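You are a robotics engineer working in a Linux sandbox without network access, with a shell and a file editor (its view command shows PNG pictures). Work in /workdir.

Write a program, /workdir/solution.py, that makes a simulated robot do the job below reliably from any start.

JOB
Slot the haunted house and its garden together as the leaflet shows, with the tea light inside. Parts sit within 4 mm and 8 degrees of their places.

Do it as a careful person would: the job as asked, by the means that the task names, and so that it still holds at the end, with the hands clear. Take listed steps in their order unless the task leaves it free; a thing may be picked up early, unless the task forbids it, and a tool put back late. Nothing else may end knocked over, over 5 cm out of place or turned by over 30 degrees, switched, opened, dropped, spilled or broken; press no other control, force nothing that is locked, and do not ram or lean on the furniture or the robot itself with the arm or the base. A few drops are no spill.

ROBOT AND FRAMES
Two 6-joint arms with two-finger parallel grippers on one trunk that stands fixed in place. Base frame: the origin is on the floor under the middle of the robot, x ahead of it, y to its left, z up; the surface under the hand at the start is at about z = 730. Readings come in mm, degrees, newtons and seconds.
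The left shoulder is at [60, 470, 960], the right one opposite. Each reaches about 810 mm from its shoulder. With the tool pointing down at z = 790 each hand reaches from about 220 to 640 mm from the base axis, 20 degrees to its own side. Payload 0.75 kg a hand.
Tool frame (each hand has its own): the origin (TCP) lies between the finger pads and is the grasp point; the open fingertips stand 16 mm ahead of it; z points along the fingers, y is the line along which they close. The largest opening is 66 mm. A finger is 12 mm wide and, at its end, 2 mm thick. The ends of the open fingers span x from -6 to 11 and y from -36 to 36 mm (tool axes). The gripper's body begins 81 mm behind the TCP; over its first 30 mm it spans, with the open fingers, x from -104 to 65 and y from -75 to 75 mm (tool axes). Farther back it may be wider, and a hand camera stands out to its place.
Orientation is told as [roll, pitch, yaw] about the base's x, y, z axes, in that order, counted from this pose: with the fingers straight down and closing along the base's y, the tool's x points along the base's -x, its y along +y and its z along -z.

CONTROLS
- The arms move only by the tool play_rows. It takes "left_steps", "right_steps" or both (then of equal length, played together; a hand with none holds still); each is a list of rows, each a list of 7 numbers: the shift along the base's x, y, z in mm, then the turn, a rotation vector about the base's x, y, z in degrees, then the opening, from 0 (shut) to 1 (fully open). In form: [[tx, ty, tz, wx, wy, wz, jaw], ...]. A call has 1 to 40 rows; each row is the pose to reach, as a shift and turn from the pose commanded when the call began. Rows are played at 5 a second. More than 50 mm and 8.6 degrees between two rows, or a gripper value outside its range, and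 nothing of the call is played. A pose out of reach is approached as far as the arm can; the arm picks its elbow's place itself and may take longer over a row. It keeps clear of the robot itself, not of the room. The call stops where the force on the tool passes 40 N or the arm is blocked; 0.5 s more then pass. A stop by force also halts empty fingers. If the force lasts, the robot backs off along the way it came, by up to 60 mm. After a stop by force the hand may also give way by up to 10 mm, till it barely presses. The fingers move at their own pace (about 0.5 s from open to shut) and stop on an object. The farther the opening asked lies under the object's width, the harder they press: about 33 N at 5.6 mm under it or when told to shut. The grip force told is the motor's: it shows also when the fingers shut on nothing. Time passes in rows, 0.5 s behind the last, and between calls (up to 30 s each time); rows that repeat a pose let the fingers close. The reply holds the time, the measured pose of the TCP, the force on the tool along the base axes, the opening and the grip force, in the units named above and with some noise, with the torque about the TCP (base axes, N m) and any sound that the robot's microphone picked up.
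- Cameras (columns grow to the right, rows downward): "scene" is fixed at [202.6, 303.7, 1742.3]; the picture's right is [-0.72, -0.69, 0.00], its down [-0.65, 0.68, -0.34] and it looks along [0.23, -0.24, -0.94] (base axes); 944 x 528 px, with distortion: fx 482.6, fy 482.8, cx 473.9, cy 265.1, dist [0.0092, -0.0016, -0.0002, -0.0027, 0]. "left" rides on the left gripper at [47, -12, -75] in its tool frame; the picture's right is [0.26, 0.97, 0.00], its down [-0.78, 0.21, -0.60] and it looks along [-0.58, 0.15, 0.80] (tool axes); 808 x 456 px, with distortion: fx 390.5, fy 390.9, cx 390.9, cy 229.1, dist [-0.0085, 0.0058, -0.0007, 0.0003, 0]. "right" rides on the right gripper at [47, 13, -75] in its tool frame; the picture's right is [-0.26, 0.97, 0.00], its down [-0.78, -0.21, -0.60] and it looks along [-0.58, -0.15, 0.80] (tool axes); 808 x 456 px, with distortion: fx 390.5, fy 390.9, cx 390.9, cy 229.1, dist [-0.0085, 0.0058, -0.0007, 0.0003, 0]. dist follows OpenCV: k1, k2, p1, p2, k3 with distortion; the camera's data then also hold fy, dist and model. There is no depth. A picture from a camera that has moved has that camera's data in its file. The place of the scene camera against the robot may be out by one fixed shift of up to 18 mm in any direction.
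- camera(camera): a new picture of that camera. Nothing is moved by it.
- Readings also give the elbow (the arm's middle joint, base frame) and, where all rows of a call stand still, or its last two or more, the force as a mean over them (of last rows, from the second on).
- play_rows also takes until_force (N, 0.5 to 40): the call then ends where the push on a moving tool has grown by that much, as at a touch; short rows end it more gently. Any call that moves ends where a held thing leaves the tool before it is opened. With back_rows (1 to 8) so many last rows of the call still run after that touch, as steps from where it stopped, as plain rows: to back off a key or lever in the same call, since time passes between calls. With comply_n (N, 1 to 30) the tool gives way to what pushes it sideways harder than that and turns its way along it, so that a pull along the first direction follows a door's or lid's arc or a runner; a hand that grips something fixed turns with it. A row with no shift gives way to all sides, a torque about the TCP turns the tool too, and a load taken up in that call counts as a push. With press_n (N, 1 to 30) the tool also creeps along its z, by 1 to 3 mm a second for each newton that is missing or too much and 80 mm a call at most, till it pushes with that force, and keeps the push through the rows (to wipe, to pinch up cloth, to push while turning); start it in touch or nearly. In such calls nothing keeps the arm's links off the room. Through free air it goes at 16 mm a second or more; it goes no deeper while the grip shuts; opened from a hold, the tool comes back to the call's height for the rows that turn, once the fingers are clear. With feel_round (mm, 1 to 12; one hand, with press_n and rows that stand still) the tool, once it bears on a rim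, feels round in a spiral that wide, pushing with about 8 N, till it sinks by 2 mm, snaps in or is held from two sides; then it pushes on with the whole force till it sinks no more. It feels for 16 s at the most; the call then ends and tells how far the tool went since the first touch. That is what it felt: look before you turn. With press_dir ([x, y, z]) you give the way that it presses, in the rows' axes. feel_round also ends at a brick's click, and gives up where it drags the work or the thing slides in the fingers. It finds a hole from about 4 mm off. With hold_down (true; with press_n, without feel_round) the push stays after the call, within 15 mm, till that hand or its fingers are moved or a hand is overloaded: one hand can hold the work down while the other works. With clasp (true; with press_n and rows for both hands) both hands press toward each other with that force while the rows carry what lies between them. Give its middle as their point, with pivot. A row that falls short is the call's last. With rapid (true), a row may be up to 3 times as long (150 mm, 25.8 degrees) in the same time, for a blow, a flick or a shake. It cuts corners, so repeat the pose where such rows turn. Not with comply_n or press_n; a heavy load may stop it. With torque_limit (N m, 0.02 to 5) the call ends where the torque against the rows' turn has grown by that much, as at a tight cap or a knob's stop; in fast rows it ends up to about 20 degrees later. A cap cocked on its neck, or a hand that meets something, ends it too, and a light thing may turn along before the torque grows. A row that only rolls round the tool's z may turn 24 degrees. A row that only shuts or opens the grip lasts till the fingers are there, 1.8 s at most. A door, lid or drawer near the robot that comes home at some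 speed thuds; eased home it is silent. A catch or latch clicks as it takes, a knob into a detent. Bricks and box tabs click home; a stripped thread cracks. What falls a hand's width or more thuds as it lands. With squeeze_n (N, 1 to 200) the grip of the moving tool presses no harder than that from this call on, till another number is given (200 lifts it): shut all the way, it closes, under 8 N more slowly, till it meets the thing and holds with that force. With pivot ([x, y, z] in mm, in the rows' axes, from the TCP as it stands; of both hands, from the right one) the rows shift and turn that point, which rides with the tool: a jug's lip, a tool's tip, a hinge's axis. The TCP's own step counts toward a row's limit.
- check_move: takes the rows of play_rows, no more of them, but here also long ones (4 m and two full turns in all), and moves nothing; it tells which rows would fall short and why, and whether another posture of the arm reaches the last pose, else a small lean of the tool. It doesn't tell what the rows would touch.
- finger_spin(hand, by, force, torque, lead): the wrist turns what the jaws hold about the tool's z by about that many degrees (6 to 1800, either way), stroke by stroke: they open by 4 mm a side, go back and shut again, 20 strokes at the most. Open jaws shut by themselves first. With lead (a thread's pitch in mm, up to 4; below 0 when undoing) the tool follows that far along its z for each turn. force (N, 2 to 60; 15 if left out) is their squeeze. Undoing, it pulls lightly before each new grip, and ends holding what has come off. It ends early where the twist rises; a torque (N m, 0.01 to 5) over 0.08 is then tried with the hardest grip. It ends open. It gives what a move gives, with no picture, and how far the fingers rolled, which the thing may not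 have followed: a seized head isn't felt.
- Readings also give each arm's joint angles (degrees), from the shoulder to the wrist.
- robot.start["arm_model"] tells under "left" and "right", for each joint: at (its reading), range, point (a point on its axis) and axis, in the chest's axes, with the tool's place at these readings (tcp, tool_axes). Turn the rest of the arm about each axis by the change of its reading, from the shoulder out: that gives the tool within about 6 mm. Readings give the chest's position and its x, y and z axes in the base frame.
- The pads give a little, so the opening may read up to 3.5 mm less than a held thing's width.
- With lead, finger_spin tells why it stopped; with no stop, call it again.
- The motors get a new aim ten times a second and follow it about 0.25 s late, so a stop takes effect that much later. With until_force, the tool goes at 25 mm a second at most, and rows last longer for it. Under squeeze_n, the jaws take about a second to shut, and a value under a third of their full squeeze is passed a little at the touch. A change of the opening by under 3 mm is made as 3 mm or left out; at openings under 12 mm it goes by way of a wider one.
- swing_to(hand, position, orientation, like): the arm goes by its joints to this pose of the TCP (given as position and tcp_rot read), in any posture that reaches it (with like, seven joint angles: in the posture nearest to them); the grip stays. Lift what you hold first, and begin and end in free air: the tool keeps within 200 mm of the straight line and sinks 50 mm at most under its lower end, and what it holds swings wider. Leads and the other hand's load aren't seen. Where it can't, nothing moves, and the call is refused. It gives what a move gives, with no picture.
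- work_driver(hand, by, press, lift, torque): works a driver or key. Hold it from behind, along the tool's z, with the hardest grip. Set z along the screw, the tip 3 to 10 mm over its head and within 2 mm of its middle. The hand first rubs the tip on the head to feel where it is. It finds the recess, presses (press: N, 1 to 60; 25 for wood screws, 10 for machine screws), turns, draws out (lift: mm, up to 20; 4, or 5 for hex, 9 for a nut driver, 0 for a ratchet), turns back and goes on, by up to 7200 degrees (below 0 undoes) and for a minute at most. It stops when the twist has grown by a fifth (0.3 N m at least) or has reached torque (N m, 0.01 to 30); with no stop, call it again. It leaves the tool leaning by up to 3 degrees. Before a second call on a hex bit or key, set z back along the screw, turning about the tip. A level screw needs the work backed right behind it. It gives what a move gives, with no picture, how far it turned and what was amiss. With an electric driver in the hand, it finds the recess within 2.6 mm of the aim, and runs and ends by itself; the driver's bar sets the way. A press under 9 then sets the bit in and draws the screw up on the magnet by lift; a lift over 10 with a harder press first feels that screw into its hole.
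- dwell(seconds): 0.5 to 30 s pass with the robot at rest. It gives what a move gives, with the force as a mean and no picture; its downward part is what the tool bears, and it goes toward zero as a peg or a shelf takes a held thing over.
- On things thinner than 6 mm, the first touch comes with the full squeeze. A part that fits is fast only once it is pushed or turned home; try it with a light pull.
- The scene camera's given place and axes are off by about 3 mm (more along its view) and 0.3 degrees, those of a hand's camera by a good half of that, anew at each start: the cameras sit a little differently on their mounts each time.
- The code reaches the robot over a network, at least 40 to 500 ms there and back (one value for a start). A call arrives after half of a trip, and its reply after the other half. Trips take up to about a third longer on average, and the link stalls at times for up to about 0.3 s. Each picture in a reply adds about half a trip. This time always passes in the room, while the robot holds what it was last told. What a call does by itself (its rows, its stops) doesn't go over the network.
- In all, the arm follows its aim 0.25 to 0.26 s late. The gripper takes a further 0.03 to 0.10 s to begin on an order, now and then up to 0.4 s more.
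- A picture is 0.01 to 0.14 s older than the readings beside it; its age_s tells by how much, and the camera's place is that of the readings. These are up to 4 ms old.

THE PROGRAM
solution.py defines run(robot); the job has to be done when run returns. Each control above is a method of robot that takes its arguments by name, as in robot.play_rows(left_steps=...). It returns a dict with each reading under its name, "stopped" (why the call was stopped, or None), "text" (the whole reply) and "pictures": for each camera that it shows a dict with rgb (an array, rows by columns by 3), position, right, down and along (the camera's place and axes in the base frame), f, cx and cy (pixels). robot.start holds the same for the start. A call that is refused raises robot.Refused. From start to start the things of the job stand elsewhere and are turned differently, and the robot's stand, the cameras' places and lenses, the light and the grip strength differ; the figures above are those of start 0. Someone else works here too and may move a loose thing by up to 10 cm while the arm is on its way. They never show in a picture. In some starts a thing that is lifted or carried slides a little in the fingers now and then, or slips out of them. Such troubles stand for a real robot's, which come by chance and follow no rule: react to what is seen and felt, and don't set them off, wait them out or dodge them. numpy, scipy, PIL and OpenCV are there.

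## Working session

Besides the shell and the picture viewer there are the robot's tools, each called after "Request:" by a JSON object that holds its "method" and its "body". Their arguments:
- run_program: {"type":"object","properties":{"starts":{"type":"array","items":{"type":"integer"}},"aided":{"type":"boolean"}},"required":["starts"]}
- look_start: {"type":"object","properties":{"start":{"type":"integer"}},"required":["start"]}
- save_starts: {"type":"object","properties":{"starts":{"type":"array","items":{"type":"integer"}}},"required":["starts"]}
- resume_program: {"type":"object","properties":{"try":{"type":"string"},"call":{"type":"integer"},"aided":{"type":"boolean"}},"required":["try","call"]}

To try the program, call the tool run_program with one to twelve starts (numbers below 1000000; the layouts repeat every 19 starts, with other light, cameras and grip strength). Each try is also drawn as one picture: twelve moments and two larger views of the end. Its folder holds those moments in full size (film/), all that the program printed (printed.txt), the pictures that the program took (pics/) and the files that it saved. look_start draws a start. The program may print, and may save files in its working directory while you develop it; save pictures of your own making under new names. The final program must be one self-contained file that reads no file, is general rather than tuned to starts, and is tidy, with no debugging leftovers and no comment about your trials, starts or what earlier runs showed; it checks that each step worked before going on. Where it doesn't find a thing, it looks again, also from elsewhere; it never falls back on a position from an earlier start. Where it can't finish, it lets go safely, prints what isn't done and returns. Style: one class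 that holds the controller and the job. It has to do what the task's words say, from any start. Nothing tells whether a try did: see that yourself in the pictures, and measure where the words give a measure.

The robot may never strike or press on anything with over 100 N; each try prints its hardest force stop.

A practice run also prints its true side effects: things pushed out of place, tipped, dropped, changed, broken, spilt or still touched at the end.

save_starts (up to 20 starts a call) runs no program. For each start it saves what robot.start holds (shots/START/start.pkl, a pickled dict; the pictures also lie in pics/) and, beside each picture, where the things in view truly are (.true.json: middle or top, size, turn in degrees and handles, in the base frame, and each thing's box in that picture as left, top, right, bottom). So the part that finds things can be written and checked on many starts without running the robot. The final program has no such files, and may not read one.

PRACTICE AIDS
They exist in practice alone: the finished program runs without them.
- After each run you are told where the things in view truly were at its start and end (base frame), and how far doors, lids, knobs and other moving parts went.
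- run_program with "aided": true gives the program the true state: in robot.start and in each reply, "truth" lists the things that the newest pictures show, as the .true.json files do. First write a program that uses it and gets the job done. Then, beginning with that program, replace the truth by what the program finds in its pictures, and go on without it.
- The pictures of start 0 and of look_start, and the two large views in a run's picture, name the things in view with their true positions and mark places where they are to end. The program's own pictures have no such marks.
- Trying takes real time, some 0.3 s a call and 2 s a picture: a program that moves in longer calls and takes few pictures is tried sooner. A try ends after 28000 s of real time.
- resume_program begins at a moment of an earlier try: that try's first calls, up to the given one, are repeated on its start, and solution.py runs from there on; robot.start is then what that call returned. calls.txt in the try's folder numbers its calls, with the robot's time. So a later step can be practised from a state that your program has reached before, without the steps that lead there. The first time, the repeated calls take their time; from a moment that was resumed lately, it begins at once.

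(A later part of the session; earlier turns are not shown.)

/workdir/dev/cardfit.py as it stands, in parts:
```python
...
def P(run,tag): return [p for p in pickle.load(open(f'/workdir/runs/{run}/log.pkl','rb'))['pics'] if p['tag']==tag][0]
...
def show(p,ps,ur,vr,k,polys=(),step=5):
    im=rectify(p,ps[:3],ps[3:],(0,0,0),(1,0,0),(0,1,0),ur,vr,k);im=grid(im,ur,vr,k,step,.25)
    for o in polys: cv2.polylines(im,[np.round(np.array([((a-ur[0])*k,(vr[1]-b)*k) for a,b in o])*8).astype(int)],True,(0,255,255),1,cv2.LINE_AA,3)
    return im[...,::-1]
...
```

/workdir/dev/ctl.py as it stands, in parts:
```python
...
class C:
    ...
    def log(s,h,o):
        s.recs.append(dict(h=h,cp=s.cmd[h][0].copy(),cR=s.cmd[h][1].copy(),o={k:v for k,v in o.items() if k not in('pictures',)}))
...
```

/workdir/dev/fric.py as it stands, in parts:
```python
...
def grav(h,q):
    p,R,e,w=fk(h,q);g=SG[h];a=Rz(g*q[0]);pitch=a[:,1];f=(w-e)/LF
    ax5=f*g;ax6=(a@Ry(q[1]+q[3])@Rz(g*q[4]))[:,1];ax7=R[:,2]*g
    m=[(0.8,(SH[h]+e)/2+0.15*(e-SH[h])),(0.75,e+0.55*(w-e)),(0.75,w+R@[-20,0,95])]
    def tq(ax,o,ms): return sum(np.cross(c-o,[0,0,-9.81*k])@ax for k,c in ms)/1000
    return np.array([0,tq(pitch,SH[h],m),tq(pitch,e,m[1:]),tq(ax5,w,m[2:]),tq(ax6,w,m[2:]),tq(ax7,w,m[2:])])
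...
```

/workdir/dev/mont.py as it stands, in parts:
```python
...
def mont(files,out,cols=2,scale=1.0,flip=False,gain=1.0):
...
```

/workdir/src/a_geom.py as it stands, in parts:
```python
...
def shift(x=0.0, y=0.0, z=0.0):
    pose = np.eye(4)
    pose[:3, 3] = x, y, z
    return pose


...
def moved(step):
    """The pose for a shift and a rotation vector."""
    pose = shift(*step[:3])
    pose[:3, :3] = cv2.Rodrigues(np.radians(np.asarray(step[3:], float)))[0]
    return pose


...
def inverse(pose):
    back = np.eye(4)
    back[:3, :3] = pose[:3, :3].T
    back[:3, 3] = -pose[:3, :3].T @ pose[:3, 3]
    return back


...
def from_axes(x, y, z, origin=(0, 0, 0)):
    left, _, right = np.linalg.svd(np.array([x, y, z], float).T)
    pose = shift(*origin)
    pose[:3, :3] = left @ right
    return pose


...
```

View /workdir/pics/g.png

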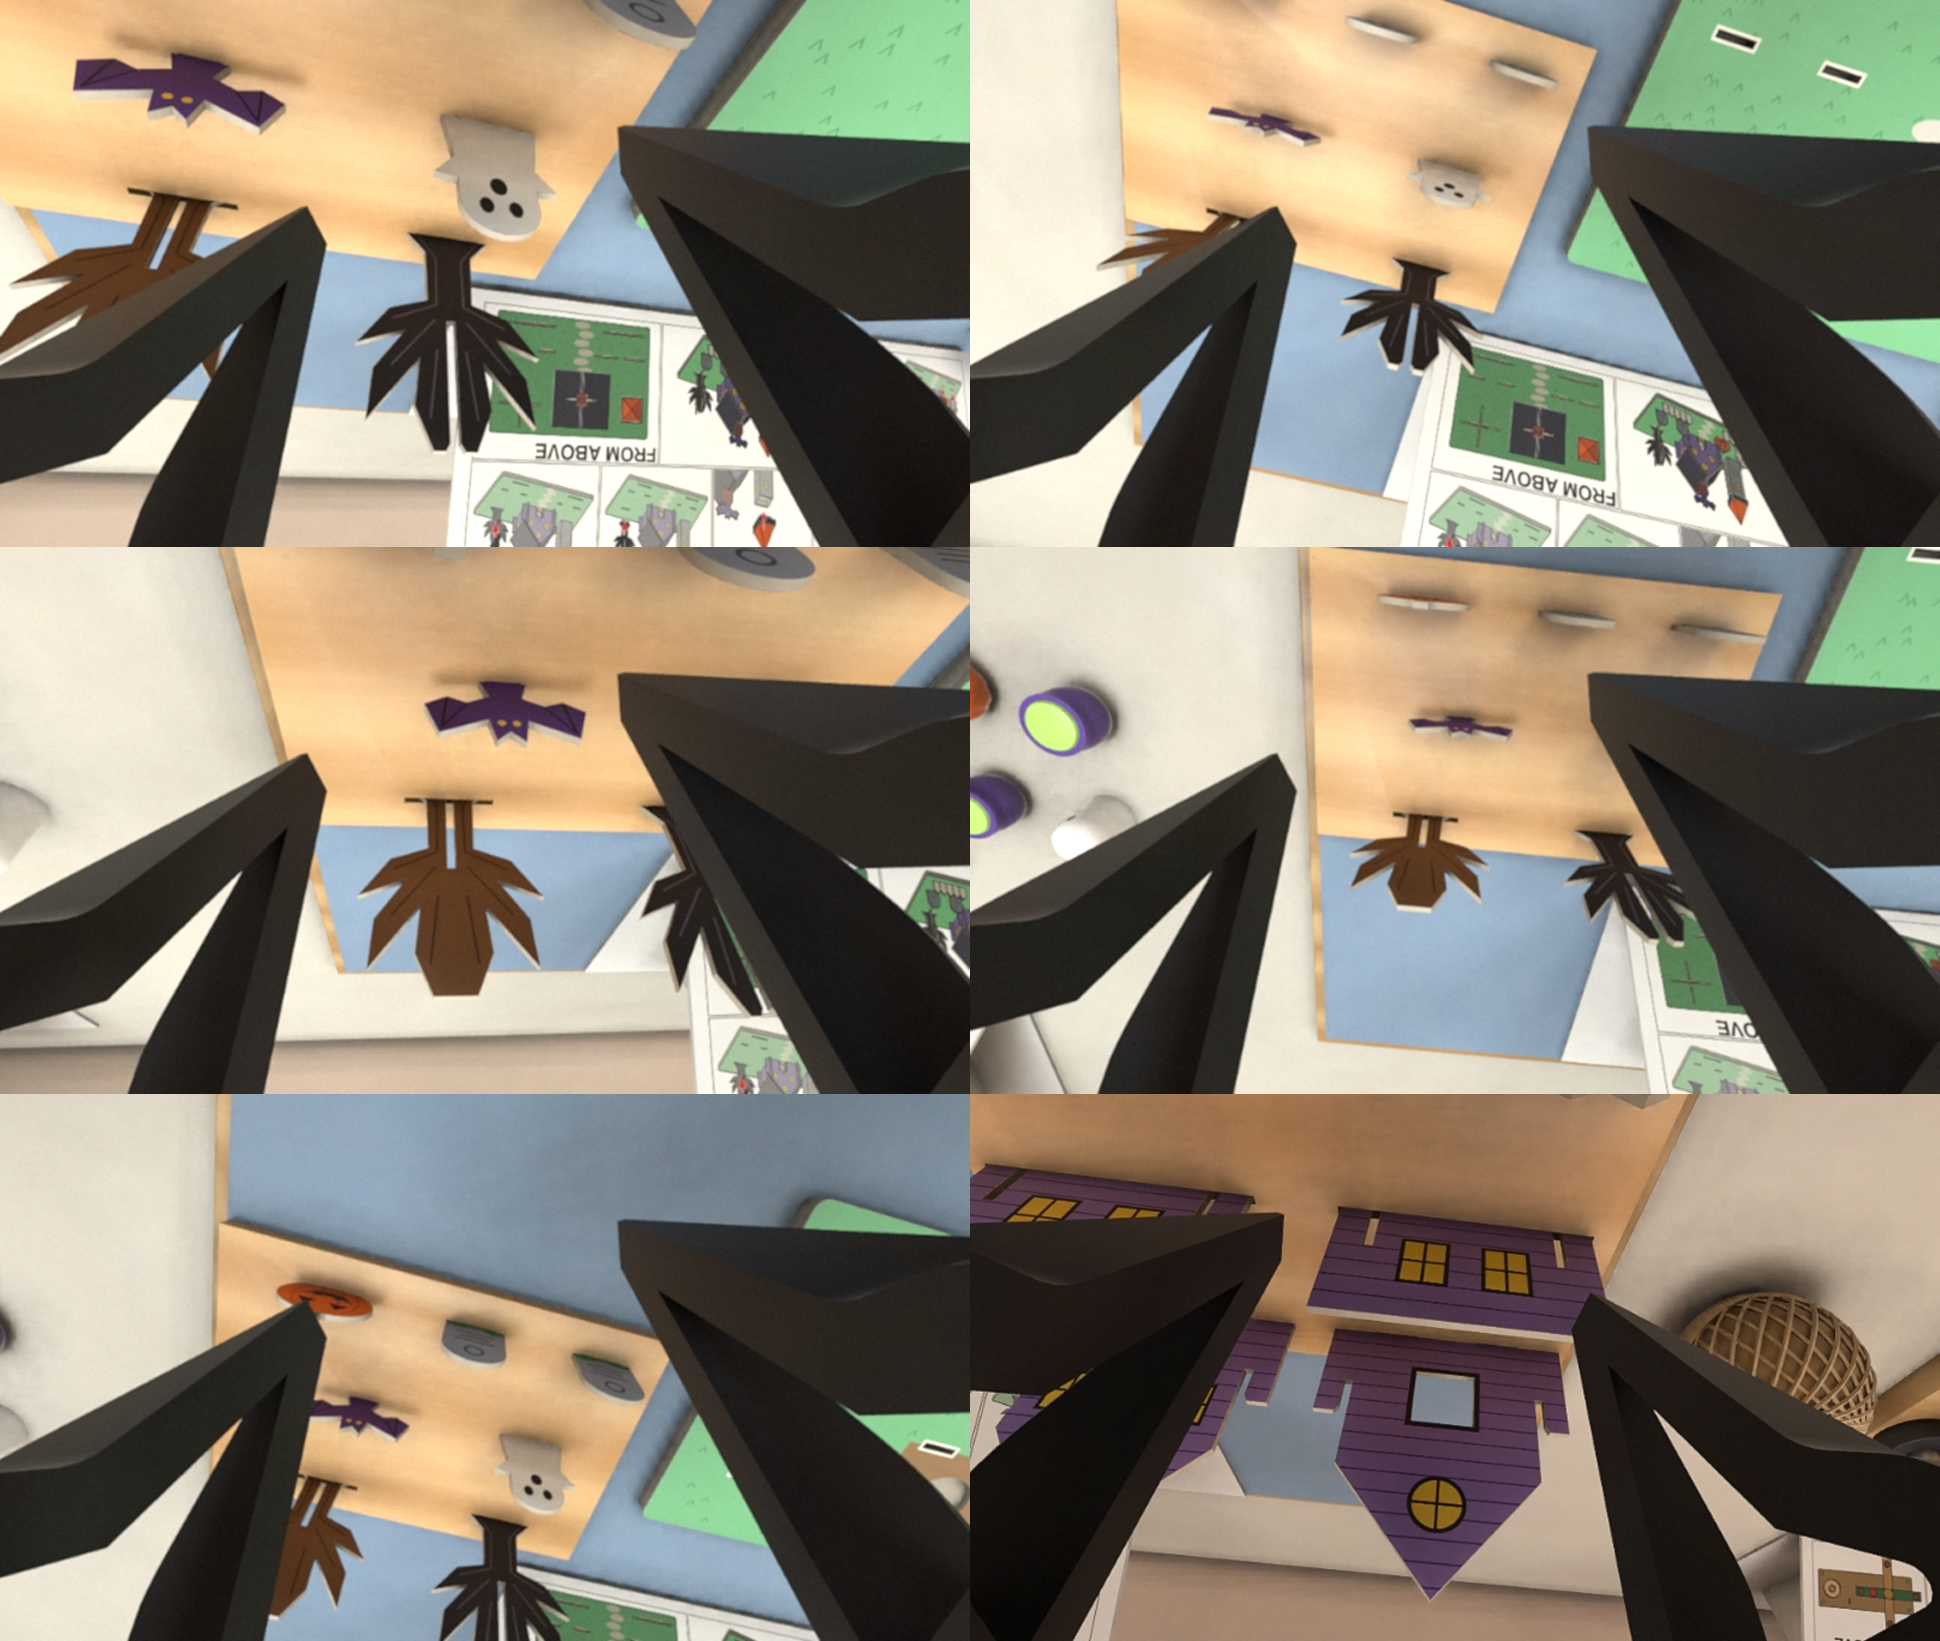

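```bash
cd /workdir && cat dev/cal0.py dev/cal1.py; python3 dev/cal1.py | tail -20
```

```text
import sys,pickle,time; sys.path.insert(0,'/workdir/dev')
from eng0 import *
import kin,mont
np.set_printoptions(suppress=True,precision=2,linewidth=200)
L=pickle.load(open('runs/007_start3/log.pkl','rb'))
base=frame('base',None,shift(485,45,751)@turn(Z,-90),garden())
ims=[]
for i,P in enumerate(L['pics']):
    if P['tag']=='rack': continue
    p=P['p'];h=P['h'];o=P['o'];C=from_axes(p['right'],p['down'],p['along'],p['position'])
    T=shift(*o[h+'_position']);T[:3,:3]=kin.rpy(o[h+'_tcp_rot'])
    hand=frame('hand',None,T.copy());v=make_view(p,hand,inverse(T)@C,0.88 if h=='left' else 1.)
    t=time.time();r=fit([v],[base],[base],{hand:[15]*3+[5]*3},search=45,reaches=(12,8,5,3,2))
    print(i,h,np.array(o[h+'_joint angles'])[[0,1,3,4,5,6]],'tool',step_of(inverse(T)@hand.local),'w',hand.local[:3,3]-T[:3,3],step_of(hand.local@inverse(T))[3:],list(r.hits.values()),round(time.time()-t,2))
    ims.append(draw(v,r.edges,1))
mont.mont([ims[i] for i in(1,3,5,9,11,14)],'pics/m.png',2,1)
import sys,pickle,time; sys.path.insert(0,'/workdir/dev')
from eng0 import *
import kin,fric
from scipy.optimize import least_squares
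np.set_printoptions(suppress=True,precision=2,linewidth=200)
base=frame('base',None,shift(485,45,751)@turn(Z,-90),garden())
D={'left':[],'right':[]}
for f in('007','009'):
  L=pickle.load(open(f'runs/{f}_start3/log.pkl','rb'))
  for i,P in enumerate(L['pics']):
    p=P['p'];h=P['h'];o=P['o'];C=from_axes(p['right'],p['down'],p['along'],p['position'])
    M=np.eye(4);M[:3,:3]=kin.CAMR[h];M[:3,3]=kin.CAMP[h];T=C@inverse(M)
    hand=frame('hand',None,T.copy());v=make_view(p,hand,M,0.88 if h=='left' else 1.)
    try: r=fit([v],[base],[base],{hand:[15]*3+[5]*3},search=30,reaches=(12,8,5,3,2))
    except Exception as e: continue
    n=sum(a for a,b in r.hits.values())
    if n>400 and r.spread[hand][:3].max()<.5: D[h].append((kin.ik(h,T[:3,3],T[:3,:3]),hand.local))
def FK(h,q):
    p,R,_,_=kin.fk(h,q);T=shift(*p);T[:3,:3]=R;return T
for h in D:
  for name,sig in(('joints',[3]*6+[1e-3]*4+[1e-3]*6),('joints+mount',[3]*6+[1e-3]*4+[2]*3+[.2]*3),('all',[3]*6+[.3,.3,2,2]+[2]*3+[.2]*3),('tool',[1e-3]*10+[5]*6)):
    def res(x):
        out=[]
        for q,T in D[h]:
            d=x[:6].copy();d[1:5]+=x[6:10]*fric.grav(h,q)[1:5];Tm=FK(h,q+np.insert(d,2,0))@moved(x[10:])
            out.append(step_of(inverse(Tm)@T)/([.4]*3+[.1]*3))
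        return np.r_[np.ravel(out),x/sig]
    r=least_squares(res,np.zeros(16));e=r.fun[:-16].reshape(-1,6)*([.4]*3+[.1]*3)
    print(h,len(e),name,r.x,'rms',np.sqrt((e**2).mean(0)))
left 11 joints [ 0.44 -0.02  0.22 -0.98 -0.36 -1.08  0.    0.   -0.    0.   -0.    0.   -0.   -0.   -0.    0.  ] rms [1.28 1.21 0.69 0.12 0.21 0.08]
left 11 joints+mount [ 0.38  0.06  0.27 -0.88 -0.61 -1.2   0.    0.   -0.   -0.   -1.12  1.43 -0.92 -0.05 -0.2   0.01] rms [0.42 0.45 0.53 0.11 0.12 0.06]
left 11 all [ 0.4  -0.21 -0.7  -0.93 -0.7  -1.16  0.03  0.3  -0.48  0.58 -0.93  1.08 -0.81 -0.01 -0.14  0.01] rms [0.33 0.35 0.48 0.09 0.1  0.06]
left 11 tool [ 0.   -0.   -0.   -0.   -0.   -0.   -0.   -0.    0.   -0.   -1.55  1.76  0.54  0.01 -0.15  2.09] rms [1.35 1.3  0.59 0.49 0.45 0.24]
right 9 joints [ 0.41 -0.02  0.58 -1.05 -1.2  -2.35  0.    0.   -0.    0.   -0.    0.    0.   -0.    0.   -0.  ] rms [1.08 0.81 0.58 0.09 0.14 0.06]
right 9 joints+mount [ 0.39 -0.1   0.53 -0.98 -1.13 -2.4   0.    0.   -0.   -0.   -1.2   0.55  0.87 -0.08 -0.01 -0.01] rms [0.46 0.39 0.61 0.09 0.15 0.06]
right 9 all [ 0.43 -1.58  0.6  -1.02 -1.2  -2.37  0.17 -0.02 -0.68  0.64 -0.84  1.09  1.23 -0.14  0.1  -0.01] rms [0.35 0.26 0.35 0.07 0.12 0.03]
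right 9 tool [ 0.   -0.   -0.   -0.   -0.   -0.   -0.   -0.   -0.   -0.   -1.22 -0.1   2.17 -0.22  0.46 -3.44] rms [1.61 1.13 0.6  0.48 0.51 0.12]
```

```bash
cd /workdir && cat >> dev/cardfit.py <<'E'
import fric
from eng0 import moved,inverse,from_axes,shift,turn,carry
CAL3={'left':[0.4,-0.21,-0.7,-0.93,-0.7,-1.16,0.03,0.3,-0.48,0.58,-0.93,1.08,-0.81,-0.01,-0.14,0.01],'right':[0.43,-1.58,0.6,-1.02,-1.2,-2.37,0.17,-0.02,-0.68,0.64,-0.84,1.09,1.23,-0.14,0.1,-0.01]}
def truecam(Pic):
    p=Pic['p'];h=Pic['h'];x=np.array(CAL3[h]);C=from_axes(p['right'],p['down'],p['along'],p['position'])
    M=np.eye(4);M[:3,:3]=CAMR[h];M[:3,3]=CAMP[h];T=C@inverse(M);q=ik(h,T[:3,3],T[:3,:3],Pic['o'][h+'_joint angles'][5]<0)
    d=x[:6].copy();d[1:5]+=x[6:10]*fric.grav(h,q)[1:5];a,R,_,_=fk(h,q+np.insert(d,2,0));T=shift(*a);T[:3,:3]=R
    return T@moved(x[10:])@M
def rel(Pic,W):
    M=inverse(truecam(Pic))@W;return Pic['p'],cv2.Rodrigues(M[:3,:3])[0].ravel(),M[:3,3]
E
cat > /tmp/a.py <<'E'
import sys; sys.path.insert(0,'/workdir/dev')
from cardfit import *
L=pickle.load(open('runs/007_start3/log.pkl','rb'))['pics']
def W(x,y,z=751): return from_axes((0,-1,0),(0,0,1),(-1,0,0),(x-1.5,y,z))
ims=[]
for Pic,w,ur,vr,k in((L[25],W(615,-190),(-42,42),(-5,108),7),(L[27],W(615.5,-305,741),(-42,42),(-5,108),7),(L[25],W(550,-190),(-28,28),(-5,63),11),(L[25],W(550,-290),(-32,32),(-5,38),10),(L[27],W(550,-290),(-32,32),(-5,38),10),(P('013_start3','grave_open'),W(550,-190),(-28,28),(-5,63),11)):
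    p,rv,t=rel(Pic,w);p=dict(p,rgb=(255*(p['rgb']/255)**.6).astype(np.uint8));ims.append(show(p,np.r_[rv,t],ur,vr,k))
mont(ims,'pics/g.png',3)
E
python3 /tmp/a.py
```

```text
(no output)
```

View /workdir/pics/g.png

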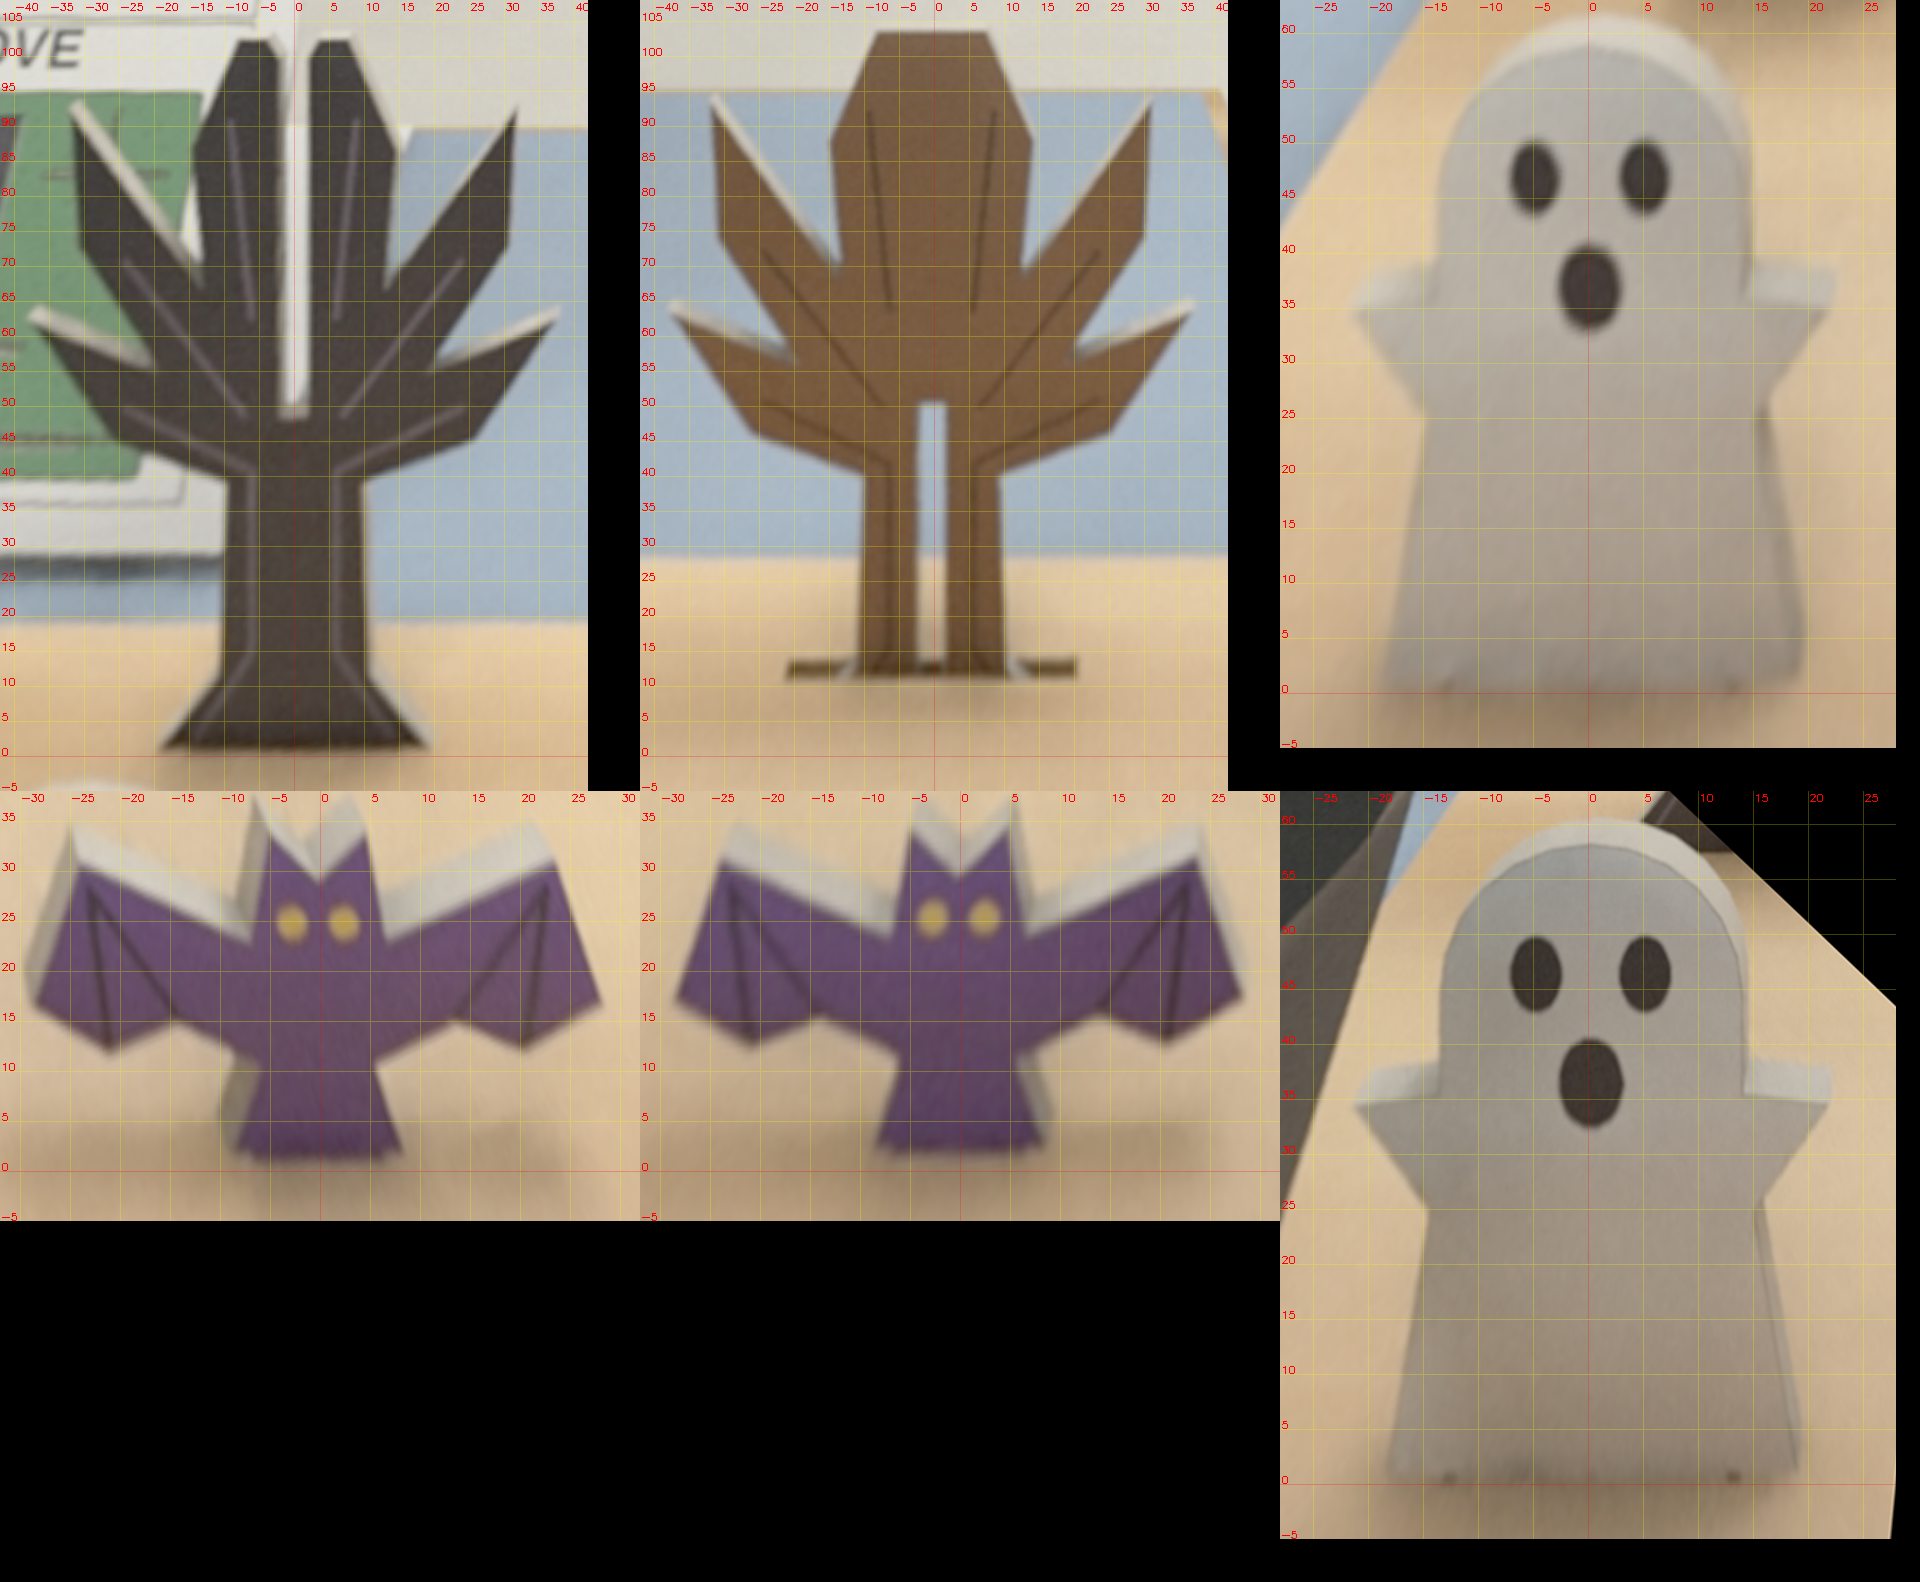

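```bash
cd /workdir
cat > /tmp/a.py <<'E'
import sys; sys.path.insert(0,'/workdir/dev')
from cardfit import *
L=pickle.load(open('runs/009_start3/log.pkl','rb'))
ims=[]
for i in range(12):
    im=(255*(L['pics'][i]['p']['rgb']/255)**.6).astype(np.uint8)[:400,150:650,::-1].copy();cv2.putText(im,str(i),(5,20),0,.7,(0,255,255));ims.append(im)
mont(ims,'pics/g.png',4,1)
E
python3 /tmp/a.py
```

```text
(no output)
```

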